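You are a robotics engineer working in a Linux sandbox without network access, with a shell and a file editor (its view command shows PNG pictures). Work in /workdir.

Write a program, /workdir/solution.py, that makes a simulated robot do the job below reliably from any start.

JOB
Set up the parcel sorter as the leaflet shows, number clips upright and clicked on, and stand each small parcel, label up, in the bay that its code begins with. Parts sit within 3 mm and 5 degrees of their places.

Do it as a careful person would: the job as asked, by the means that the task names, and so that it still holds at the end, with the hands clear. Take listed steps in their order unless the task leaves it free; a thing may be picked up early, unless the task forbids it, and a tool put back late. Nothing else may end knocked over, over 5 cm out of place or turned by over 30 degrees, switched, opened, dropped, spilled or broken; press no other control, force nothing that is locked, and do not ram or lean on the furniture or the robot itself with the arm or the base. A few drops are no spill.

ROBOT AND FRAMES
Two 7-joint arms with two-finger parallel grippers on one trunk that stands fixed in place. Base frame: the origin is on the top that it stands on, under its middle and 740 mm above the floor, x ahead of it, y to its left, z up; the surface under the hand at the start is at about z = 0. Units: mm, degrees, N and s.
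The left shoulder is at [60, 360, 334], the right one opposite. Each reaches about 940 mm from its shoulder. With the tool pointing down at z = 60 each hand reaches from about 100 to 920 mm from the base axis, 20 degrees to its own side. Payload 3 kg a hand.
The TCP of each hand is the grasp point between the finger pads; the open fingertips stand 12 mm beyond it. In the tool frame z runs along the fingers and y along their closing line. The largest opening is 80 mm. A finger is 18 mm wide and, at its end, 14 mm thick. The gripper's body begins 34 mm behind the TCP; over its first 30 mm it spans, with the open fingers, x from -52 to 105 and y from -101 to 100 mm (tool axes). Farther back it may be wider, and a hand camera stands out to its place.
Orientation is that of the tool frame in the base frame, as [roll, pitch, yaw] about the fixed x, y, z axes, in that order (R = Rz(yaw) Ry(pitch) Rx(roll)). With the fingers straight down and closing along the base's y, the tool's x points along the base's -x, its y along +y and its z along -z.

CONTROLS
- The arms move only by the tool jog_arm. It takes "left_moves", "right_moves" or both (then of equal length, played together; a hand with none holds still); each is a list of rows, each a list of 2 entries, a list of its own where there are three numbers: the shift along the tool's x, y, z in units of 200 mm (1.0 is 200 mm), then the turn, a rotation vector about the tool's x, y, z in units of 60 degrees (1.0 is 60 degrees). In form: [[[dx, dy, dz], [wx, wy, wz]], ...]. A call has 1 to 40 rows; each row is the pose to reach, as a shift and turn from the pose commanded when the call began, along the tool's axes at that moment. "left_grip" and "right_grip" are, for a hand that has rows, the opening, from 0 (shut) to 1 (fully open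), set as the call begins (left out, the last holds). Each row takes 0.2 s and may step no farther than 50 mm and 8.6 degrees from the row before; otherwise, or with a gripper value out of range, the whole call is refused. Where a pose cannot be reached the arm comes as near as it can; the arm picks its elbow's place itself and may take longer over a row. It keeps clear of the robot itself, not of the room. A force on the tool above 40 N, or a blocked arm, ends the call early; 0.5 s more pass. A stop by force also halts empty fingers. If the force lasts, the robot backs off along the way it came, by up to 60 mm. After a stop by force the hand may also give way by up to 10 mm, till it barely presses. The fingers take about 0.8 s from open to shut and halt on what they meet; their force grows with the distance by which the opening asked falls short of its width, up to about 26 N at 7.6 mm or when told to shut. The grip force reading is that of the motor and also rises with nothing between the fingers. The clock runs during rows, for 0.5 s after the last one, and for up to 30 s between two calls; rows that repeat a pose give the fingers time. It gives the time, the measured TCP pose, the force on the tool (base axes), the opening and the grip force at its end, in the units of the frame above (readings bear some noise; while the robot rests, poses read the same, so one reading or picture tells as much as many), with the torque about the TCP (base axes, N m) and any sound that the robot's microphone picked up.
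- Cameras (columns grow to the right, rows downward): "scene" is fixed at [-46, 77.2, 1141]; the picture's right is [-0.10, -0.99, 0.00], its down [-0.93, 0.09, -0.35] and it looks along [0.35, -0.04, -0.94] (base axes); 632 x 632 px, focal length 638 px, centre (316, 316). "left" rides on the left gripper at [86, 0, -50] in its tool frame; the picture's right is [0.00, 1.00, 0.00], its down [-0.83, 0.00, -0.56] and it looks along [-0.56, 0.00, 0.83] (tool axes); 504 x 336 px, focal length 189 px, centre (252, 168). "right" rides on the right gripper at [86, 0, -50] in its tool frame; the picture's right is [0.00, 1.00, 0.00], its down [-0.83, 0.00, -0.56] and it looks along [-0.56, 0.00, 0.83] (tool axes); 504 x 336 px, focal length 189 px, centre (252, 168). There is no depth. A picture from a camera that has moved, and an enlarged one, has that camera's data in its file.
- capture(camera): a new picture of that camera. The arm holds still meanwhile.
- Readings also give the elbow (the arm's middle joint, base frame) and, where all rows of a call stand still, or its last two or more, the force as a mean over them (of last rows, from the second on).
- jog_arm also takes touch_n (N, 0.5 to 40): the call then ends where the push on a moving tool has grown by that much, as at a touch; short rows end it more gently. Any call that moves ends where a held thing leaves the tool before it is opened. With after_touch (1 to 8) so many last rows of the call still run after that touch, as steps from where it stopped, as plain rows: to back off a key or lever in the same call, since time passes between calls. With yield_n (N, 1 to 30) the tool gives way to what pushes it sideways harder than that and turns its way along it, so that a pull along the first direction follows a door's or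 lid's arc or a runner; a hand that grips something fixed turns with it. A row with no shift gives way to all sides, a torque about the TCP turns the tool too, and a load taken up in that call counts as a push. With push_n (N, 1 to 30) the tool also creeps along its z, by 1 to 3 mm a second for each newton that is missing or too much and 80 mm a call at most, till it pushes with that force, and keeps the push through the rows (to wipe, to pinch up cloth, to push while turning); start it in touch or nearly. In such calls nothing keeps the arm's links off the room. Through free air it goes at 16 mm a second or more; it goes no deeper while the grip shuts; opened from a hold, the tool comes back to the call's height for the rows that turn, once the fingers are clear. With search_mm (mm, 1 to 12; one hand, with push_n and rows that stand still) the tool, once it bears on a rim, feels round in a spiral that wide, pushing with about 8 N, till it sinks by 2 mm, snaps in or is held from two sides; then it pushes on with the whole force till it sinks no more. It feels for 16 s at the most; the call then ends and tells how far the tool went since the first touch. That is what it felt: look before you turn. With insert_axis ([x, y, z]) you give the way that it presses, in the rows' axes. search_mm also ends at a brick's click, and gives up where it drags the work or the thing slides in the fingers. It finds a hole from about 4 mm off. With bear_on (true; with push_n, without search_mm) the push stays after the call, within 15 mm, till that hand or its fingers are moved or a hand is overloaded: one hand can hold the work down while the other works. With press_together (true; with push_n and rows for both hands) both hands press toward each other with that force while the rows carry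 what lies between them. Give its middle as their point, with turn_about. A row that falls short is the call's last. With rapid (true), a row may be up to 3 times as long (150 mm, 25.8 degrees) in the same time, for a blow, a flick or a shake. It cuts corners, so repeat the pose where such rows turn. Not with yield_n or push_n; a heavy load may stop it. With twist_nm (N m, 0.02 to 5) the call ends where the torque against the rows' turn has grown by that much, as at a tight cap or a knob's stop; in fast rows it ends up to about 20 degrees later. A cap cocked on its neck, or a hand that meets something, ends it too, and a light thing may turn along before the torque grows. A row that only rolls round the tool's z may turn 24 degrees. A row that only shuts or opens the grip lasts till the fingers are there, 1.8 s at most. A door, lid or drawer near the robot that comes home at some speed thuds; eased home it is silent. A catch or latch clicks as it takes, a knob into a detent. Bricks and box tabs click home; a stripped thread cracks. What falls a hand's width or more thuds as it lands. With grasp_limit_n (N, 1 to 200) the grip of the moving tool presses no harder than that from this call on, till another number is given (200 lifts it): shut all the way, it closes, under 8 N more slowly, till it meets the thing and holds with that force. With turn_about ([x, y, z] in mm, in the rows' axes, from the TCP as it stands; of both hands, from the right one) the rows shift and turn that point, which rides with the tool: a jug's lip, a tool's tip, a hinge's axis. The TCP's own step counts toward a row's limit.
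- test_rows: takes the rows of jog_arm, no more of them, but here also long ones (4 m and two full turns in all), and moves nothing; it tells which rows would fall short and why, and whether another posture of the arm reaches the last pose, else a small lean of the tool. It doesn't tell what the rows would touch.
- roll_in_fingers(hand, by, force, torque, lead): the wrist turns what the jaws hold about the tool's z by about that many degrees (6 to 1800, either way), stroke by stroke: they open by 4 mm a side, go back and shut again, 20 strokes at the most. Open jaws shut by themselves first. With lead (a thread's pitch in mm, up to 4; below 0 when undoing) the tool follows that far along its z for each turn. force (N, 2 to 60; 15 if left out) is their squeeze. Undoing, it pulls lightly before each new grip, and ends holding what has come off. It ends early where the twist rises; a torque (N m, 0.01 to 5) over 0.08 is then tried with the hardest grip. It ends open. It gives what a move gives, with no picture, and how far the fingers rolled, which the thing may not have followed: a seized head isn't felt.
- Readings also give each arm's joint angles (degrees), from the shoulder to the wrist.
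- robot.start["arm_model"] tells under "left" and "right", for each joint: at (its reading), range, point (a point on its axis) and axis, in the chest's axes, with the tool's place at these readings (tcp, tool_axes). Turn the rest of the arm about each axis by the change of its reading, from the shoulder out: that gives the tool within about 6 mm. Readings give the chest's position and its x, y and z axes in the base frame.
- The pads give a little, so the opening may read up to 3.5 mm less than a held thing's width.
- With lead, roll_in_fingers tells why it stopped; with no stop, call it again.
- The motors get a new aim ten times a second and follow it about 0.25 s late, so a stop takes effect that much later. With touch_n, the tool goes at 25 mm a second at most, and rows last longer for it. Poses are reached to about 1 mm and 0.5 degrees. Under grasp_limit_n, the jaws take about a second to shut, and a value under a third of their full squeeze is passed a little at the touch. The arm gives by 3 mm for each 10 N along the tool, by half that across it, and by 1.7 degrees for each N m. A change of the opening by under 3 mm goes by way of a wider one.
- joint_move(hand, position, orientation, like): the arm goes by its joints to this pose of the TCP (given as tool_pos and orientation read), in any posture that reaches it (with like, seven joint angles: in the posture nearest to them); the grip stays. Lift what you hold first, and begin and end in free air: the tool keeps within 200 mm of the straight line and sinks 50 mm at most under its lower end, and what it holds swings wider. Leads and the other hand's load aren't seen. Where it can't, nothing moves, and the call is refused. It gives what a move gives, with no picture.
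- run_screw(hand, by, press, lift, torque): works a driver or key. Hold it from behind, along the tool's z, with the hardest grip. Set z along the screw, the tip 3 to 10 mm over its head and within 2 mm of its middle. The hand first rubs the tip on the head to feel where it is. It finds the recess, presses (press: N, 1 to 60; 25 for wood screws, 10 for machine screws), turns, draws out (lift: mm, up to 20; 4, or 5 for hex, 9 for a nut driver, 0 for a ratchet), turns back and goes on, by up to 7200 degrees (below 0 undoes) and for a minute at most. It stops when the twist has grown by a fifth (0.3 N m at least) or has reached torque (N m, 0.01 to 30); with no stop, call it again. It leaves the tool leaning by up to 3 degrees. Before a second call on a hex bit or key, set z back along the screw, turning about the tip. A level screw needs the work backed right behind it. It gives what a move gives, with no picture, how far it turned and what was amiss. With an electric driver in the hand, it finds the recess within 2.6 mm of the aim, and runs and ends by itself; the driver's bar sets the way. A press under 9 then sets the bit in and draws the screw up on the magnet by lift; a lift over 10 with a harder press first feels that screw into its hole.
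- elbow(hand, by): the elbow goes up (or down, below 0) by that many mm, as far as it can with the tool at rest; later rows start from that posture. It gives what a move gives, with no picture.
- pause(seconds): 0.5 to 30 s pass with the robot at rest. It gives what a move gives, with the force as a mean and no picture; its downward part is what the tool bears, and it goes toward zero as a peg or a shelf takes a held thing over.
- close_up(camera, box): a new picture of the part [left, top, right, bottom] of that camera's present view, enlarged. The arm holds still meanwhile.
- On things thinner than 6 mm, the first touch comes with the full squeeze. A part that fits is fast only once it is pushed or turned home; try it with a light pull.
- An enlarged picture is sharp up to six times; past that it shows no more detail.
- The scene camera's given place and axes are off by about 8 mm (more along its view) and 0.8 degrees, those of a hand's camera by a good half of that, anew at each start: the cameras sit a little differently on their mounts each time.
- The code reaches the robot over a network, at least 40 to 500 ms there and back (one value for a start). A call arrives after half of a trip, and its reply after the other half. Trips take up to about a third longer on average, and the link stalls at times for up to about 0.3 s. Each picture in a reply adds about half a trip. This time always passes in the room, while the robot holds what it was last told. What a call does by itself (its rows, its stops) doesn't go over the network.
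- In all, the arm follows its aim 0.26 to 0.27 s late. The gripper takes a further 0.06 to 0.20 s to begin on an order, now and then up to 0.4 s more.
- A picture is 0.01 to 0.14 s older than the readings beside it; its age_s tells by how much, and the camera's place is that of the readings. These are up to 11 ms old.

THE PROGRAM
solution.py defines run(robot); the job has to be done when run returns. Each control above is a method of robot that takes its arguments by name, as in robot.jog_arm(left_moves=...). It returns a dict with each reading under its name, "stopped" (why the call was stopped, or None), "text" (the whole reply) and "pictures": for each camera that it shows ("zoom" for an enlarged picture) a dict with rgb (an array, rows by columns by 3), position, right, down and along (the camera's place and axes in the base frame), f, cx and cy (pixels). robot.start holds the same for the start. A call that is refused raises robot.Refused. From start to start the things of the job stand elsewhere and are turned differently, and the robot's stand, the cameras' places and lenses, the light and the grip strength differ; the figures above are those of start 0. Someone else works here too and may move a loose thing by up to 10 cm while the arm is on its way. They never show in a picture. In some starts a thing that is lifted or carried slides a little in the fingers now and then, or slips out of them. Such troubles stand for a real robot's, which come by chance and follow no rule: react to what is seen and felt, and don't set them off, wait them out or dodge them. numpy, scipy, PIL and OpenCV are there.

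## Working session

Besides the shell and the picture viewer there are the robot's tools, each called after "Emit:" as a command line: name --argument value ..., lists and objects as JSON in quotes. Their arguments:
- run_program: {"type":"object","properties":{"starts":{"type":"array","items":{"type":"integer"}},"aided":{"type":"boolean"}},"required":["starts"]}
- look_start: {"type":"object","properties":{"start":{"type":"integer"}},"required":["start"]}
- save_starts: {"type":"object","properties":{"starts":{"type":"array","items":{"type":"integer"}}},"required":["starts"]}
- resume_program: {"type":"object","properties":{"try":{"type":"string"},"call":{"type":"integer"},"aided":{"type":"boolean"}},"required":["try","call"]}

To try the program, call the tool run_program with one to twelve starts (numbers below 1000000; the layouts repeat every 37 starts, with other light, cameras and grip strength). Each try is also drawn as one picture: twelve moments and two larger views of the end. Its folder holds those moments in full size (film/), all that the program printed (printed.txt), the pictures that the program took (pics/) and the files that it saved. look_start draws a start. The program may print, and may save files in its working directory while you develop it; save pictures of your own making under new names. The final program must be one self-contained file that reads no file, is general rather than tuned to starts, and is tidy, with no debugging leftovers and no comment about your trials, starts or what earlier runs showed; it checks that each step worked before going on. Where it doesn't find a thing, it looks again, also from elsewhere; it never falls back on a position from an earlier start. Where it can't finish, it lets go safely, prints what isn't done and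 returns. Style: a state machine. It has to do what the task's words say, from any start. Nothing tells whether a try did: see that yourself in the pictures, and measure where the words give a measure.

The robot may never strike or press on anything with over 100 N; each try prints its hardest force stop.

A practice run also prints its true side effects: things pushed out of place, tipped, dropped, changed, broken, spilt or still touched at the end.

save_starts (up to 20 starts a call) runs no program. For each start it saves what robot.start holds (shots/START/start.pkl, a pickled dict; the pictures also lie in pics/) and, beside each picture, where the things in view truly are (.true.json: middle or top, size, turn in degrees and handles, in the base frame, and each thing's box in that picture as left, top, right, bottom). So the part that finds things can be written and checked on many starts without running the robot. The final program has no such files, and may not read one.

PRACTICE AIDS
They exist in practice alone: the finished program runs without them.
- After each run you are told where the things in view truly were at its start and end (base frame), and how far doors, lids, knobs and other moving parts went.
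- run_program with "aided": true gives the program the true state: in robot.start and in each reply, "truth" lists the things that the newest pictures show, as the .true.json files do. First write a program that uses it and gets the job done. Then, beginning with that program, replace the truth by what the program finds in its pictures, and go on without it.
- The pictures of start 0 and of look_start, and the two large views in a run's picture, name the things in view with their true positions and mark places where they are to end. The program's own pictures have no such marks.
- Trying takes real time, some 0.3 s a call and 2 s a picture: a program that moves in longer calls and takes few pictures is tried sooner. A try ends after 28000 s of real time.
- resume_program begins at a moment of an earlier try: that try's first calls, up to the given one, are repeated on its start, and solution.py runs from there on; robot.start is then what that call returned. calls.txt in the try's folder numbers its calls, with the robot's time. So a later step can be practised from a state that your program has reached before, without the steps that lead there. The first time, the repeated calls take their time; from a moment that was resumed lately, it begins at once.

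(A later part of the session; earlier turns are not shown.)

```bash
cd /workdir && ls && wc -l src/*.py *.py && cat build.py && cat src/a_geometry.py src/b_kit.py
```

```text
__pycache__
arm.py
build.py
cal.py
core.py
data.py
dev_log.py
dev_survey.py
dev_x.py
digits.npy
grid.py
ims.pkl
kin.py
lay.py
lib.py
mont.py
mont2.py
mount4.npy
mounts.pkl
pics
pv.py
runs
shots
show.py
solution.py
src
start0
stats.py
t.py
tile.py
v
why.py
    93 src/a_geometry.py
   142 src/b_kit.py
   100 src/c_arm.py
   156 src/d_hand.py
   237 src/e_planner.py
   150 src/f_edges.py
   117 src/g_looks.py
    50 src/h_mover.py
   168 src/i_eyes.py
    75 src/j_skills.py
    98 src/k_job.py
    47 arm.py
     5 build.py
    60 cal.py
  1386 core.py
    32 data.py
    58 dev_log.py
    57 dev_survey.py
    29 dev_x.py
    12 grid.py
    39 kin.py
    18 lay.py
   104 lib.py
     8 mont.py
    16 mont2.py
     4 pv.py
    11 show.py
  1415 solution.py
    20 stats.py
    16 t.py
    12 tile.py
    23 why.py
  4758 total
import glob,sys
src=''.join(open(f).read() for f in sorted(glob.glob('/workdir/src/[a-y]_*.py')))
extra=''.join(open(f).read() for f in sys.argv[1:])
open('/workdir/core.py','w').write(src)
open('/workdir/solution.py','w').write((src+extra).rstrip()+'\n')
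"""Sets up the parcel sorter: dividers, number clips and parcels, in the leaflet's order.

Lengths are in mm and angles in degrees. A pose is a 4 x 4 matrix, in the base frame unless
its name says otherwise. The state machine is the class Job at the end of the file.
"""
import itertools
from dataclasses import dataclass, field
from functools import lru_cache

import cv2
import numpy as np
from scipy import ndimage, optimize
from scipy.spatial.transform import Rotation

# ---------------------------------------------------------------------------- geometry

X, Y, Z = range(3)
inverse = np.linalg.inv
norm = np.linalg.norm


def turn(axis, degrees):
    """Rotation matrices about a coordinate axis."""
    angle = np.radians(np.asarray(degrees, float))
    i, j = (axis + 1) % 3, (axis + 2) % 3
    matrix = np.zeros(angle.shape + (3, 3))
    matrix[..., axis, axis] = 1
    matrix[..., i, i] = matrix[..., j, j] = np.cos(angle)
    matrix[..., j, i], matrix[..., i, j] = np.sin(angle), -np.sin(angle)
    return matrix


def pose(position=(0, 0, 0), rotation=np.eye(3)):
    matrix = np.zeros(np.shape(rotation)[:-2] + (4, 4))
    matrix[..., :3, :3], matrix[..., :3, 3], matrix[..., 3, 3] = rotation, position, 1
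    return matrix


def flat(x, y, z, yaw=0.0):
    return pose((x, y, z), turn(Z, yaw))


def twist(six):
    """The pose of a shift followed by a rotation vector."""
    return pose(six[:3], Rotation.from_rotvec(six[3:], degrees=True).as_matrix())


def untwist(matrix):
    return np.r_[matrix[:3, 3], Rotation.from_matrix(matrix[:3, :3]).as_rotvec(degrees=True)]


def shifted(matrix, shift):
    return pose(shift) @ matrix


def raised(matrix, by):
    return shifted(matrix, (0, 0, by))


def apply(matrix, points):
    points = np.asarray(points, float)
    moved = np.atleast_2d(points) @ np.swapaxes(matrix[..., :3, :3], -1, -2) + matrix[..., None, :3, 3]
    return moved if points.ndim > 1 else moved[..., 0, :]


def yaw_of(matrix):
    return np.degrees(np.arctan2(matrix[1, 0], matrix[0, 0]))


def angle_between(a, b):
    return abs((a - b + 180) % 360 - 180)


def difference(a, b):
    """Distance and angle between two poses."""
    six = untwist(inverse(a) @ b)
    return norm(six[:3]), norm(six[3:])


def corners(size):
    return np.array(list(itertools.product((-0.5, 0.5), repeat=3))) * size


def box_surface(low, high, step):
    lines = [np.linspace(a, b, int(np.ceil((b - a) / step)) + 1) for a, b in zip(low, high)]
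    points = np.stack(np.meshgrid(*lines), -1).reshape(-1, 3)
    return points[(np.isclose(points, low) | np.isclose(points, high)).any(1)]


class Setback(Exception):
    """A step did not work; the state machine looks again and tries anew."""


# ---------------------------------------------------------------------------- the kit

# The tray's frame lies on the table under its middle, x towards the far wall and y to the left.
FLOOR, WALL_TOP, PEG_TOP = 5.8, 42.0, 52.0
BAYS = {n: np.array([35.5 if n < 4 else -35.5, 104.0 * (1 - (n - 1) % 3)]) for n in range(1, 7)}
PEGS = {n: np.array([77.2 * np.sign(x), y + 28]) for n, (x, y) in BAYS.items()}
SLOTS = (156.0, 52.0, -52.0, -156.0)
PARCEL_SIZES = {1: (89, 53, 62), 2: (83, 49, 72), 3: (91, 48, 55),
                4: (85, 54, 68), 5: (81, 51, 58), 6: (88, 50, 76)}
PARCEL_SPACING = 1.2  # each parcel stands this much outwards, to leave room for a finger
LEAFLET_SIZE, LEAFLET_LEAN = (193, 420, 265), 63.0

# Fixed things, in the tray's frame: x from, x to, y from, y to, height.
TRAY_BLOCKS = [(-84, 84, -196, 196, FLOOR), (68.6, 84, -172, 172, WALL_TOP), (-84, -68.6, -172, 172, WALL_TOP)]
TRAY_BLOCKS += [(x - 3, x + 3, y - 6, y + 6, PEG_TOP) for x, y in PEGS.values()]
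HOLDER_BLOCKS = [(-66, 37, 208, 372, 14), (141, 170, -42, 42, 14)]
OTHER_KIT_BLOCKS = [(-92, 70, 412, 560, 37), (-80, 255, 572, 680, 30), (-110, 440, 680, 1400, 90),
                    (190, 440, 730, 1400, 280)]
WALL_BLOCKS = [(435, 900, -1500, 2000, 2000), (-900, 900, -1500, -985, 2000)]
MAST_BLOCKS = [(-90, 88, -32, 32, 115), (-52, 52, -52, 52, 90), (-130, 32, -22, 22, 2000)]  # base frame


@dataclass(eq=False)
class Part:
    """A loose part. Its frame is at its middle, x along its length and z through its top."""
    kind: str
    number: int
    size: np.ndarray
    place: np.ndarray  # where it belongs, in the tray's frame
    stored: np.ndarray = None  # where its holder is, in the tray's frame
    pose: np.ndarray = None  # where it was last seen or put
    done: bool = False
    setbacks: int = 0
    failed_grasps: list = field(default_factory=list)

    def __str__(self):
        return f"{self.kind} {self.number}" if self.number else self.kind

    @property
    def is_divider(self):
        return self.kind.endswith("divider")

    @property
    def upright(self):
        return self.pose[Z, Z] > 0.9

    def places(self, tray):
        """The poses in which it counts as fitted; a divider may go in either way round."""
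        return [tray @ self.place @ flat(0, 0, 0, yaw) for yaw in ((0, 180) if self.is_divider else (0,))]


def kit_parts():
    """All parts, in the order of the leaflet."""
    def part(kind, number, size, xy, foot, yaw, stored=None):
        return Part(kind, number, np.array(size, float), flat(*xy, foot + size[Z] / 2, yaw), stored)

    parts = [part("short divider", k + 1, (148, 5, 36), (0, y), FLOOR, 0, flat(-15, 233 + 38 * k, 22))
             for k, y in enumerate(SLOTS)]
    parts.append(part("long divider", 0, (344, 5, 36), (0, 0), FLOOR, 90, flat(155, 0, 22, 90)))
    parts += [part("clip", n, (28, 17, 20), xy, WALL_TOP, -90) for n, xy in PEGS.items()]
    parts += [part("parcel", n, PARCEL_SIZES[n], (x + np.sign(x) * PARCEL_SPACING, y), FLOOR, -90)
              for n, (x, y) in BAYS.items()]
    return parts


class Obstacles:
    """Upright blocks standing on the table; a block with a lean has a sloping front."""

    def __init__(self):
        self.blocks = []

    def add(self, frame, x0, x1, y0, y1, top, lean=None):
        middle = flat(*apply(frame, ((x0 + x1) / 2, (y0 + y1) / 2, 0))[:2], 0, yaw_of(frame))
        self.blocks.append((middle, (x1 - x0) / 2, (y1 - y0) / 2, top, lean))
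        return self

    @classmethod
    def columns(cls, hands):
        """The arms' own bases, which a carried part must pass."""
        found = cls()
        for hand, yaw in itertools.product(hands, (0, 45)):
            found.add(flat(*hand.arm.shoulder[:2], 0, yaw), -62, 62, -62, 62, 400)
        return found

    def add_box(self, frame, size):
        level = frame[:3, np.argmin(np.abs(frame[Z, :3]))]
        upright = flat(0, 0, 0, np.degrees(np.arctan2(level[Y], level[X])))
        points = apply(inverse(upright) @ frame, corners(size))
        low, high = points.min(0), points.max(0)
        return self.add(upright, low[X], high[X], low[Y], high[Y], high[Z])

    def clearance(self, points, radii=0.0, enough=30.0):
        """The least gap between the blocks and each set of spheres, counted up to enough."""
        shape = points.shape[:-1]
        radii = np.broadcast_to(radii, shape).ravel()
        points = points.reshape(-1, 3)
        gaps = np.full(len(points), enough)
        reach = radii.max() + enough
        low, high, bottoms = points.min(0) - reach, points.max(0) + reach, points[:, Z] - radii - enough
        for middle, half_x, half_y, top, lean in self.blocks:
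            span = np.abs(middle[:2, :2]) @ (half_x, half_y)
            if top < low[Z] or (middle[:2, 3] + span < low[:2]).any() or (middle[:2, 3] - span > high[:2]).any():
                continue
            near = np.flatnonzero(bottoms < top)
            x, y, z = ((points[near] - middle[:3, 3]) @ middle[:3, :3]).T
            gap = np.maximum(np.maximum(np.abs(x) - half_x, np.abs(y) - half_y), z - top)
            if lean:
                gap = np.maximum(gap, z * np.cos(np.radians(lean)) - (x + half_x) * np.sin(np.radians(lean)))
            gaps[near] = np.minimum(gaps[near], gap - radii[near])
        return gaps.reshape(shape).min(-1)


class World:
    """What is known about the bench."""

    def __init__(self):
        self.tray = None
        self.leaflet = None  # its frame is on the table at the middle of its front edge, x backwards
        self.parts = kit_parts()
        self.surveyed = False

    def obstacles(self, without=()):
        found = Obstacles()
        for block in MAST_BLOCKS:
            found.add(pose(), *block)
        if self.tray is None:
            return found.add(pose(), -200, 2000, -2000, 2000, 100).add(pose(), 440, 2000, -2000, 2000, 290)
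        for block in TRAY_BLOCKS + HOLDER_BLOCKS + OTHER_KIT_BLOCKS + WALL_BLOCKS:
            found.add(self.tray, *block)
        depth, width, height = LEAFLET_SIZE
        if self.leaflet is None:
            found.add(self.tray, 165, 440, -330, 330, height + 10, LEAFLET_LEAN)
        else:
            found.add(self.leaflet, -3, depth, -width / 2, width / 2, height, LEAFLET_LEAN)
        if not self.surveyed:
            found.add(self.tray, -500, 440, -1000, 700, 85)
        for part in self.parts:
            if part.pose is not None and part not in without:
                found.add_box(part.pose, part.size)
        return found
```

```bash
cd /workdir && cat src/c_arm.py src/d_hand.py
```

```text
# ---------------------------------------------------------------------------- the arms

DOWN = np.diag([-1.0, 1.0, -1.0])
FULLY_OPEN = 80.0
PARK_HEADINGS = (60, 100, 15)  # outwards from straight ahead

# The gripper without its fingers, in the tool's frame: as points, and coarsely as spheres.
PALM = np.vstack([box_surface((-23, -102, -52), (23, 102, -34), 8), box_surface((-30, -102, -100), (30, 102, -52), 20),
                  box_surface((-52, -17, -76), (-26, 17, -34), 10), box_surface((72, -15, -76), (105, 15, -40), 8),
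                  box_surface((25, -8, -90), (72, 8, -60), 16)])
HAND_SPHERES = np.array([(0, 0, -130, 46), (0, 65, -118, 28), (0, -72, -62, 34), (0, -25, -62, 36), (0, 25, -62, 36),
                         (0, 72, -62, 34), (88, 0, -58, 25), (-38, 0, -55, 22), (0, -35, -8, 22), (0, 35, -8, 22)], float)


def finger_points(opening):
    x, across, z, side = np.meshgrid((-9, -3, 3, 9), (0, 0.5, 1), (12, 7, 2, -2, -6, -10, -14, -18, -26, -34), (-1, 1))
    thickness = np.interp(z, (-18, -2), (25, 14))
    return np.stack([x, side * (opening / 2 + across * thickness), z], -1).reshape(-1, 3)


def sphere_gap(a, b):
    """The least gap between two sets of spheres (x, y, z, radius)."""
    a, b = a[..., :, None, :], b[..., None, :, :]
    return (norm(a[..., :3] - b[..., :3], axis=-1) - a[..., 3] - b[..., 3]).min((-1, -2))


class Arm:
    """Kinematics and shape of one arm."""
    UPPER, OFFSET, FORE, SIDE, TOOL = 316.0, 82.5, 384.0, 88.0, 207.0
    TRUNK, DISTAL = slice(0, 11), slice(17, None)  # of its spheres

    def __init__(self, model, chest):
        self.shoulder = np.add(model["point"][0], chest)
        self.signs = np.array([np.sign(model["axis"][0][Z]), 1] * 4)[:7]
        self.limits = np.array(model["range"], float)

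    def frames(self, joints):
        q = np.moveaxis(np.asarray(joints, float) * self.signs, -1, 0)
        shoulder = pose(self.shoulder, turn(Z, q[0]))
        upper = shoulder @ pose(rotation=turn(Y, q[1]) @ turn(Z, q[2]))
        elbow = upper @ pose((self.OFFSET, 0, self.UPPER), turn(Y, q[3]))
        fore = elbow @ pose((-self.OFFSET, 0, self.FORE), turn(Z, q[4]))
        wrist = fore @ pose(rotation=turn(Y, q[5]))
        return shoulder, upper, elbow, fore, wrist, wrist @ pose((-self.SIDE, 0, self.TOOL), turn(Z, q[6]))

    def tool(self, joints):
        return self.frames(joints)[-1]

    def spheres(self, joints):
        shoulder, upper, elbow, fore, wrist, tool = self.frames(joints)
        foot = pose(self.shoulder * (1, 1, 0)) + 0 * tool
        links = [(foot, [(-75, 0, 45, 78), (0, 0, 30, 72), (0, 0, 85, 68), (0, 0, 140, 61), (0, 0, 195, 61), (0, 0, 255, 61)]),
                 (shoulder, [(0, -75, 0, 56), (0, 0, 0, 58), (0, 75, 0, 56)]),
                 (upper, [(0, 0, 115, 57), (0, 0, 200, 58)]),
                 (elbow, [(0, -58, 0, 55), (0, 58, 0, 55), (-75, 0, 85, 60)]),
                 (fore, [(0, 0, -215, 56), (0, -50, -120, 48), (0, 50, -120, 48), (0, -72, 0, 50), (0, 72, 0, 50)]),
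                 (wrist, [(0, 0, 0, 52), (-88, 0, -30, 48), (-88, 0, 25, 46)]),
                 (tool, HAND_SPHERES)]
        centres = np.concatenate([apply(frame, np.array(balls)[:, :3]) for frame, balls in links], -2)
        radii = np.concatenate([np.array(balls)[:, 3:] for _, balls in links])
        return np.concatenate([centres, np.broadcast_to(radii, centres.shape[:-1] + (1,))], -1)

    def solutions(self, tool, last):
        """The two elbow-up postures for each angle of the last joint; NaN where there is none."""
        wrist = tool[:3, :3] @ turn(Z, -last * self.signs[6])
        x, y, z = ((tool[:3, 3] - self.shoulder) @ wrist - (-self.SIDE, 0, self.TOOL)).T
        upper, fore = np.hypot(self.UPPER, self.OFFSET), np.hypot(self.FORE, self.OFFSET)
        with np.errstate(invalid="ignore"):
            bend = np.arccos((x * x + y * y + z * z - upper ** 2 - fore ** 2) / (2 * upper * fore))
            bend += np.arctan2(self.OFFSET, self.UPPER) + np.arctan2(self.OFFSET, self.FORE)
            spread = np.arccos((self.OFFSET * np.sin(bend) + self.UPPER * np.cos(bend) + self.FORE) / np.hypot(x, z))
        q6 = np.arctan2(-x, z) + np.array([[-1], [1]]) * spread
        q5 = np.arctan2(y, -x * np.cos(q6) - z * np.sin(q6))
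        q4, q5, q6 = np.degrees([bend + 0 * q6, q5, q6])
        m = wrist @ turn(Y, -q6) @ turn(Z, -q5) @ turn(Y, -q4)
        side = np.where(m[..., 2, 0] < 0, 1, -1)
        q1, q2, q3 = np.degrees([np.arctan2(side * m[..., 1, 2], side * m[..., 0, 2]),
                                 side * np.arccos(np.clip(m[..., 2, 2], -1, 1)),
                                 np.arctan2(side * m[..., 2, 1], -side * m[..., 2, 0])])
        return (np.stack([q1, q2, q3, q4, q5, q6, last * self.signs[6] + 0 * q6], -1) * self.signs).reshape(-1, 7)

    def margin(self, joints):
        return np.nan_to_num(np.minimum(joints - self.limits[:, 0], self.limits[:, 1] - joints).min(-1), nan=-99)

    def postures(self, tool):
        """Usable postures for a tool pose, and how strained each of them is."""
        joints = self.solutions(tool, np.arange(*self.limits[6], 2.0))
        joints = joints[(self.margin(joints) > 3) & (np.abs(joints[:, 4]) < 125)]
        _, _, elbow, fore, _, _ = self.frames(joints)
        out, reach = elbow[:, :3, 3] - self.shoulder, fore[:, :3, 3] - self.shoulder
        swing = np.abs(out[:, X] * reach[:, Y] - out[:, Y] * reach[:, X]) / norm(reach[:, :2], axis=1)
        strain = swing / 80 + np.abs(joints[:, 4]) / 60 + np.maximum(0, 15 - self.margin(joints)) / 4
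        usable = out[:, Z] > 60
        return joints[usable], strain[usable]

    def park(self, heading):
        side = np.sign(self.shoulder[Y])
        return np.array([side * heading, -45, 0, 135, 0, 90, 0]) * self.signs


# ---------------------------------------------------------------------------- hands and cameras

class Picture:
    """A picture with the place of the camera that took it."""

    def __init__(self, data, hand, fingers=()):
        axes = Rotation.from_matrix(np.transpose([data["right"], data["down"], data["along"]])).as_matrix()
        self.rgb = cv2.GaussianBlur(np.asarray(data["rgb"], np.float32), (0, 0), 0.6) * np.float32(hand.balance)
        self.hand, self.stated = hand, pose(data["position"], axes)
        self.camera = self.stated @ hand.mount
        self.focal, self.centre = data["f"], np.array([data["cx"], data["cy"]]) - 0.5
        self.size = np.array(self.rgb.shape[1::-1])
        self.free = np.ones(self.rgb.shape[:2], np.uint8)
        for finger in fingers:
            cv2.fillConvexPoly(self.free, cv2.convexHull(self.project(finger).astype(np.int32)), 0)
        self.free = cv2.erode(self.free, np.ones((7, 7)), borderValue=0)

    def project(self, points):
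        local = (np.asarray(points) - self.camera[:3, 3]) @ self.camera[:3, :3]
        return local[..., :2] / np.maximum(local[..., 2:], 1e-3) * self.focal + self.centre

    def ray(self, pixels):
        plane = (np.asarray(pixels) - self.centre) / self.focal
        return np.concatenate([plane, np.ones_like(plane[..., :1])], -1) @ self.camera[:3, :3].T

    def at_height(self, pixels, height):
        ray = self.ray(pixels)
        return self.camera[:3, 3] + ray * (height - self.camera[Z, 3]) / np.minimum(ray[..., 2:], -1e-3)

    def scale(self, at):
        """Pixels to the mm at a pose."""
        return self.focal / max((at[:3, 3] - self.camera[:3, 3]) @ self.camera[:3, Z], 50)

    def colours(self, pixels):
        if not pixels.size:
            return np.zeros(pixels.shape[:-1] + (3,))
        return cv2.remap(self.rgb, np.float32(pixels), None, cv2.INTER_LINEAR, borderMode=cv2.BORDER_REPLICATE)

    def clear(self, pixels):
        """Whether pixels lie in the picture and beside the hand's own fingers."""
        columns, rows = np.moveaxis(np.clip(pixels + 0.5, 0, self.size - 1).astype(int), -1, 0)
        return self.free[rows, columns] > 0

    def shows(self, points):
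        return self.clear(self.project(points))

    def white_balance(self):
        """Gains that turn the bench, which fills most of a wide picture, grey."""
        colours = self.rgb[self.free > 0] + 1
        colours = colours[(colours.mean(1) > np.median(colours)) & (colours.max(1) < 250)]
        return 1 / np.median(colours / colours.mean(1, keepdims=True), 0)


class Hand:
    """One arm's controls and latest readings."""

    def __init__(self, robot, name, readings):
        self.robot, self.name, self.readings = robot, name, readings
        self.arm = Arm(robot.start["arm_model"][name], robot.start["chest position"])
        self.aim = self.tool  # the commanded pose, from which jog rows count
        self.mount = pose()  # how the camera sits, against its stated place
        self.balance = np.ones(3)  # gains that undo the camera's colour cast
        self.view = Picture(robot.start["pictures"][name], self)
        self.stated_lens = inverse(self.tool) @ self.view.stated
        self.parked = None  # its heading, while it waits out of the way
        self.part, self.held = None, None  # what it holds, and that part's pose in the tool's frame

    @property
    def tool(self):
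        angles = self.readings[f"{self.name}_orientation"]
        return pose(self.readings[f"{self.name}_tool_pos"], Rotation.from_euler("xyz", angles, degrees=True).as_matrix())

    @property
    def joints(self):
        return np.array(self.readings[f"{self.name}_joint angles"], float)

    @property
    def width(self):
        return self.readings[f"{self.name}_width"]

    @property
    def force(self):
        return np.array(self.readings[f"{self.name}_ft_force"], float)

    @property
    def lens(self):
        """The camera's pose in the tool's frame."""
        return self.stated_lens @ self.mount

    @property
    def load(self):
        """Points on the held part, in the tool's frame."""
        if self.part is None:
            return np.zeros((0, 3))
        return apply(self.held, box_surface(-self.part.size / 2, self.part.size / 2, 22))

    def within_reach(self, tool):
        return norm(apply(tool, (0, 0, -Arm.TOOL)) - self.arm.shoulder) < 805

    def rows(self, goal, step, hold=0):
        six = untwist(inverse(self.aim) @ goal)
        count = int(np.ceil(max(norm(six[:3]) / step, norm(six[3:]) / 8, 1)))
        shares = [k / count for k in range(1, count + 1)] + [1] * hold
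        return {f"{self.name}_moves": [[list(six[:3] * s / 200), list(six[3:] * s / 60)] for s in shares]}

    def can_jog(self, goal):
        return "short" not in self.robot.test_rows(**self.rows(goal, 30))["text"]

    def jog(self, goal, step=30, hold=0, opening=None, **options):
        """Moves straight to a pose, and returns the reply."""
        if opening is not None:
            options[f"{self.name}_grip"] = float(np.clip(opening / FULLY_OPEN, 0, 1))
        reply = self.robot.jog_arm(**self.rows(goal, step, hold), **options)
        self.readings.update(reply)
        self.parked = None
        if "push_n" in options:
            self.aim = self.tool
        elif reply["stopped"]:
            way, got = untwist(inverse(self.aim) @ goal), untwist(inverse(self.aim) @ self.tool)
            self.aim = self.aim @ twist(way * np.clip(got[:3] @ way[:3] / max(way[:3] @ way[:3], 1e-6), 0, 1))
        else:
            self.aim = goal
        return reply

    def grip(self, opening, **options):
        return self.jog(self.aim, opening=opening, **options)

    def swing(self, joints):
        """Goes by the joints to a posture."""
        goal = self.arm.tool(joints)
        angles = Rotation.from_matrix(goal[:3, :3]).as_euler("xyz", degrees=True)
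        try:
            reply = self.robot.joint_move(hand=self.name, position=goal[:3, 3].tolist(),
                                          orientation=angles.tolist(), like=joints.tolist())
        except self.robot.Refused as refusal:
            raise Setback(f"the {self.name} arm cannot go that way ({refusal})") from None
        self.readings.update(reply)
        self.aim, self.parked = self.tool if reply["stopped"] else goal, None
        if reply["stopped"]:
            raise Setback(f"the {self.name} arm was stopped ({reply['stopped']})")

    def photograph(self, points=None):
        """A picture by the hand's camera, enlarged round the points if there are any."""
        if points is None:
            data = self.robot.capture(camera=self.name)["pictures"][self.name]
        else:
            view = self.view
            view.camera = self.tool @ self.lens
            pixels = np.clip(view.project(points), 0, view.size)
            box = view.size * np.clip((np.ptp(pixels, axis=0) / view.size).max(), 1 / 6, 1)
            low = np.clip((pixels.min(0) + pixels.max(0) - box) / 2, 0, view.size - box)
            data = self.robot.close_up(camera=self.name, box=[int(round(v)) for v in (*low, *(low + box))])["pictures"]["zoom"]
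        fingers = apply(self.tool, finger_points(self.width))
        return Picture(data, self, (fingers[::2], fingers[1::2]))
```

```bash
cd /workdir && cat src/e_planner.py src/h_mover.py
```

```text
# ---------------------------------------------------------------------------- planning

CARRY_HEIGHT = {"short divider": 72, "long divider": 72, "clip": 80, "parcel": 98}  # of a part's foot
DIVIDER_LEAN = 7.0  # how far the long divider can lean in its holder


@dataclass(eq=False)
class Grasp:
    tool: np.ndarray  # in the part's frame
    width: float
    cost: float
    tip: np.ndarray = field(default_factory=pose)  # how the part leans as the fingers shut, in its frame


@dataclass(eq=False)
class Stance:
    """How an arm stands to take or leave a part: it comes straight down from hover to tool."""
    hand: object
    tool: np.ndarray
    hover: np.ndarray
    joints: np.ndarray
    park: float  # where the other arm waits
    opening: float
    cost: float


@dataclass(eq=False)
class Transfer:
    part: Part
    grasp: Grasp
    pick: Stance
    goal: np.ndarray
    put: Stance
    final: bool


@dataclass(eq=False)
class Viewpoint:
    hand: object
    heading: float
    slope: float
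    joints: np.ndarray
    park: float
    strain: float


def grasps(part, at):
    """Ways to hold a part that rests at this pose, the most natural first."""
    up_axis = np.argmax(np.abs(at[Z, :3]))
    up, height = np.eye(3)[up_axis] * np.sign(at[Z, up_axis]), part.size[up_axis]
    if part.is_divider:
        depths = {6: 0, 0: 0.5, -3: 1} if height > 10 else {-8.5: 0}
        offsets = {0: 0, 25: 1, 50: 2.5} if part.kind == "short divider" else {0: 0, 30: 1, 60: 3}
    elif part.kind == "clip":
        depths, offsets = {4: 0, 1.5: 0.3, -2: 1}, {0: 0, 5: 1}
    else:
        depths, offsets = {10: 0, 4: 0.3, 0: 0.6, -2.5: 1.2}, {0: 0, 6: 0.2, 18: 1.5, 30: 3}
    pitches = {0: 0, 15: 1, -15: 1.2, 25: 2, -25: 2.4, 35: 3, -35: 4, 45: 4.5, 55: 6}
    found = []
    for axis, side in itertools.product(range(3), (1, -1)):
        if axis == up_axis or part.size[axis] > FULLY_OPEN - 3:
            continue
        across = np.eye(3)[axis] * side
        level = np.column_stack([np.cross(up, across), across, -up])
        for depth, offset, pitch in itertools.product(depths, {*offsets, *(-o for o in offsets)}, pitches):
            if abs(offset) + 9 <= np.abs(level[:, X]) @ part.size / 2:
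                tool = pose(up * (height / 2 - depth) + level[:, X] * offset, level @ turn(Y, pitch))
                found.append(Grasp(tool, part.size[axis], depths[depth] + offsets[abs(offset)] + pitches[pitch]))
    if part.kind == "long divider" and up_axis == Z:
        foot = pose(-up * height / 2)
        found += [Grasp(g.tool, g.width, g.cost + 0.5, foot @ pose(rotation=turn(X, lean)) @ inverse(foot))
                  for g in found for lean in (DIVIDER_LEAN, -DIVIDER_LEAN)]
    return sorted(found, key=lambda grasp: grasp.cost)


class Planner:
    """Finds grasps, postures and routes that keep clear of the bench and of the robot itself."""

    def __init__(self, world, hands):
        self.world, self.hands = world, hands

    def other(self, hand):
        return next(h for h in self.hands if h is not hand)

    def room(self, part, at, tool, width, obstacles, placing):
        """The opening and a cost for tightness, or None where the gripper does not fit."""
        palm, fingers = apply(tool, PALM), apply(tool, finger_points(width))
        if palm[:, Z].min() < 5 or fingers[:, Z].min() < 1.4:
            return None
        palm_gap = obstacles.clearance(palm, enough=14)
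        if palm_gap < 2.5 or Obstacles().add_box(at, part.size).clearance(palm) < 3:
            return None
        options = []
        for play in (4, 2.5, 1.5) if placing else (9, 6, 4, 2.5):
            opening = min(width + 2 * play, FULLY_OPEN)
            gap = obstacles.clearance(apply(tool, finger_points(opening)), enough=6)
            if gap > (-1.5 if placing else 1.5):
                options.append(((6 - gap) * 0.5 + max(0, 6 - play) * (0.15 if placing else 0.4), opening))
        if not options:
            return None
        cost, opening = min(options)
        return opening, cost + (14 - palm_gap) * 0.25

    def parking(self, hand, spheres):
        """The heading at which the other arm is out of the way of these spheres."""
        idle = self.other(hand)
        for heading in sorted(PARK_HEADINGS, key=lambda heading: heading != idle.parked):
            if sphere_gap(idle.arm.spheres(idle.arm.park(heading)), spheres).min() > 35:
                return heading
        return None

    def posture(self, hand, tools, obstacles):
        """Joints for the first tool pose from which the others can be reached, parking and strain."""
        arm = hand.arm
        options = []
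        for tool in tools:
            options.append(arm.postures(tool))
            if not len(options[-1][0]):
                return None
        joints, strain = options[0]
        chains = [joints]
        for others, other_strain in options[1:]:
            steps = np.abs(chains[-1][:, None] - others)
            effort = other_strain + np.maximum(0, steps[..., 4] + steps[..., 6] - 20) / 25
            chains.append(others[effort.argmin(1)])
            strain = strain + effort.min(1)
        chains, strain = np.stack(chains, 1), strain / len(tools)
        for index in np.argsort(strain)[:24:4]:
            spheres = arm.spheres(chains[index])
            if sphere_gap(spheres[:, arm.TRUNK], spheres[:, arm.DISTAL]).min() < 14:
                continue
            links = spheres[:, arm.TRUNK.stop:2 - len(HAND_SPHERES)]
            park = self.parking(hand, spheres)
            if park is not None and obstacles.clearance(links[..., :3], links[..., 3]).min() > 8:
                return chains[index, 0], park, strain[index]
        return None

    def stance(self, hand, part, at, tool, room, obstacles):
        opening, cost = room
        usual = CARRY_HEIGHT[part.kind] - apply(at, corners(part.size))[:, Z].min()
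        for lift, extra in ((usual, 0), (48, 1.5))[:1 + (usual > 55)]:
            found = self.posture(hand, [raised(tool, lift), raised(tool, lift / 2), tool], obstacles)
            if found:
                joints, park, strain = found
                return Stance(hand, tool, raised(tool, lift), joints, park, opening, cost + strain + extra)
        return None

    def picks(self, part, at, obstacles, hands=None):
        """Each grasp that fits, with a function that gives a hand's stance for it."""
        for grasp in grasps(part, at):
            tool = at @ grasp.tip @ grasp.tool
            able = [hand for hand in hands or self.hands if hand.within_reach(tool)
                    and not any(hand is h and max(difference(tool, t)) < 12 for h, t in part.failed_grasps)]
            room = able and self.room(part, at, tool, grasp.width, obstacles, placing=False)
            for hand in able if room else ():
                yield grasp, hand, tool, room

    def put(self, hand, part, goal, grasp, obstacles):
        tool = goal @ grasp.tool
        room = hand.within_reach(tool) and self.room(part, goal, tool, grasp.width, obstacles, placing=True)
        return self.stance(hand, part, goal, tool, room, obstacles) if room else None

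    def direct(self, part, at, goals, obstacles, hands=None, patience=2.0):
        """The best way to take a part from at to one of the goals with a single grasp."""
        best, least = None, np.inf
        for grasp, hand, tool, room in self.picks(part, at, obstacles, hands):
            if grasp.cost + patience > least:
                break
            if grasp.cost + room[1] > least:
                continue
            pick = self.stance(hand, part, at, tool, room, obstacles)
            for goal in goals if pick else ():
                put = self.put(hand, part, goal, grasp, obstacles)
                cost = put and grasp.cost + pick.cost + put.cost + 0.4 * (hand.parked is not None)
                if put and cost < least:
                    best, least = Transfer(part, grasp, pick, goal, put, final=True), cost
        return best

    def path_gap(self, hand, start, end, obstacles):
        """The gaps that the moving arm keeps along a straight way between two postures."""
        arm, idle, load = hand.arm, self.other(hand), hand.load
        count = int(max(np.abs(end - start).max() / 5, norm(arm.tool(end) - arm.tool(start)) / 18)) + 3
        joints = np.linspace(start, end, count)
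        spheres = arm.spheres(joints)
        points = apply(arm.tool(joints), np.vstack([PALM[::3], finger_points(hand.width)[::2], load]))
        links = spheres[:, arm.TRUNK.stop:2 - len(HAND_SPHERES)]
        return np.min([obstacles.clearance(points), points[..., Z].min(-1),
                       obstacles.clearance(links[..., :3], links[..., 3]),
                       sphere_gap(spheres[:, arm.TRUNK], spheres[:, arm.DISTAL]),
                       sphere_gap(spheres, idle.arm.spheres(idle.joints)) - 8,
                       Obstacles.columns(self.hands).clearance(points[:, len(points[0]) - len(load) - 1:])], 0)

    def route(self, hand, end, obstacles):
        """Postures to pass on the way to end, as low as the things below allow."""
        arm, start = hand.arm, hand.joints

        def lifted(joints, height):
            tool = arm.tool(joints)
            if height <= tool[Z, 3] + 5:
                return joints
            options, strain = arm.postures(raised(tool, height - tool[Z, 3]))
            return options[np.argmin(norm(options - joints, axis=1) / 30 + strain)] if len(options) else joints

        def drawn_in(joints):
            neutral = arm.park(0) + (0, 25, 0, -5, 0, -20, 0)
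            neutral[[0, 6]] = joints[0] + joints[2], np.clip(joints[6] + joints[4], *arm.limits[6] + (5, -5))
            return neutral

        @lru_cache(None)
        def clear(a, b):
            gaps = self.path_gap(hand, np.array(a), np.array(b), obstacles)
            slack = np.minimum(np.arange(len(gaps)), np.arange(len(gaps))[::-1]) * 3.0
            return (gaps > np.minimum(14, min(gaps[0], gaps[-1]) - 1.5 + np.maximum(0, slack - 6))).all()

        low, high = sorted(arm.tool(joints)[Z, 3] for joints in (start, end))
        ways = [[]] + [[lifted(start, z), lifted(end, z)] for z in (high, low + 45, low + 90, low + 150, 330, 420)]
        ways += [[*first, drawn_in(start), drawn_in(end), *last] for z in (0, low + 70, low + 150, 330)
                 for first, last in [([lifted(start, z)], [lifted(end, z)])]]
        for way in ways:
            stops = [stop for stop, _ in itertools.groupby(map(tuple, [start, *way, end]))]
            if all(clear(a, b) for a, b in zip(stops, stops[1:])):
                return [np.array(stop) for stop in stops[1:]]
        return None

    def viewpoints(self, hand, target, distance, headings=range(0, 360, 30), slopes=(85, 70, 55, 40)):
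        """Postures from which the hand's camera looks at a point."""
        obstacles = self.world.obstacles()
        for slope, heading in itertools.product(slopes, headings):
            camera = turn(Z, heading) @ DOWN @ turn(Y, slope - 90) @ turn(Z, 90) @ turn(X, -8)
            sight = turn(Z, heading) @ turn(Y, slope) @ (distance, 0, 0)
            tool = pose(target - sight, camera) @ inverse(hand.lens)
            if hand.within_reach(tool) and obstacles.clearance(apply(tool, np.vstack([PALM, finger_points(80)]))) > 20:
                found = self.posture(hand, [tool], obstacles)
                if found:
                    yield Viewpoint(hand, heading, slope, *found)


# ---------------------------------------------------------------------------- moving about

class Mover:
    """Takes the arms from place to place."""

    def __init__(self, planner):
        self.planner, self.world, self.hands = planner, planner.world, planner.hands

    def travel(self, hand, joints):
        """Goes to a posture if there is a clear way, and tells whether there was."""
        way = self.planner.route(hand, joints, self.world.obstacles(without=[hand.part]))
        for stop in way or ():
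            hand.swing(stop)
        return way is not None

    def park(self, hand, heading):
        if hand.parked == heading:
            return
        if not self.travel(hand, hand.arm.park(heading)):
            other = self.planner.other(hand)
            if not (any(self.travel(other, other.arm.park(h)) for h in PARK_HEADINGS)
                    and self.travel(hand, hand.arm.park(heading))):
                raise Setback(f"there is no clear way to park the {hand.name} arm")
        hand.parked = heading

    def go(self, stand):
        """Takes up a stance or a viewpoint."""
        self.park(self.planner.other(stand.hand), stand.park)
        if not self.travel(stand.hand, stand.joints):
            raise Setback(f"there is no clear way for the {stand.hand.name} arm")

    def visit(self, viewpoints, cost):
        """Goes to the cheapest viewpoint that can be reached, and returns it, or None."""
        for viewpoint in sorted(viewpoints, key=cost)[:3]:
            try:
                self.go(viewpoint)
                return viewpoint
            except Setback:
                continue
        return None

    def overlook(self, target, distance, heading=0, slope=85):
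        """Brings either hand's camera to look at a point; returns that hand, or None."""
        headings = heading + np.array([0, 30, -30, 60, -60, 120, -120, 180])
        viewpoints = [v for hand in self.hands for v in self.planner.viewpoints(hand, target, distance, headings)]
        viewpoint = self.visit(viewpoints, lambda v: v.strain + abs(v.slope - slope) / 8
                               + angle_between(v.heading, heading) / 60 + 0.5 * (v.hand.parked is not None))
        return viewpoint and viewpoint.hand
```

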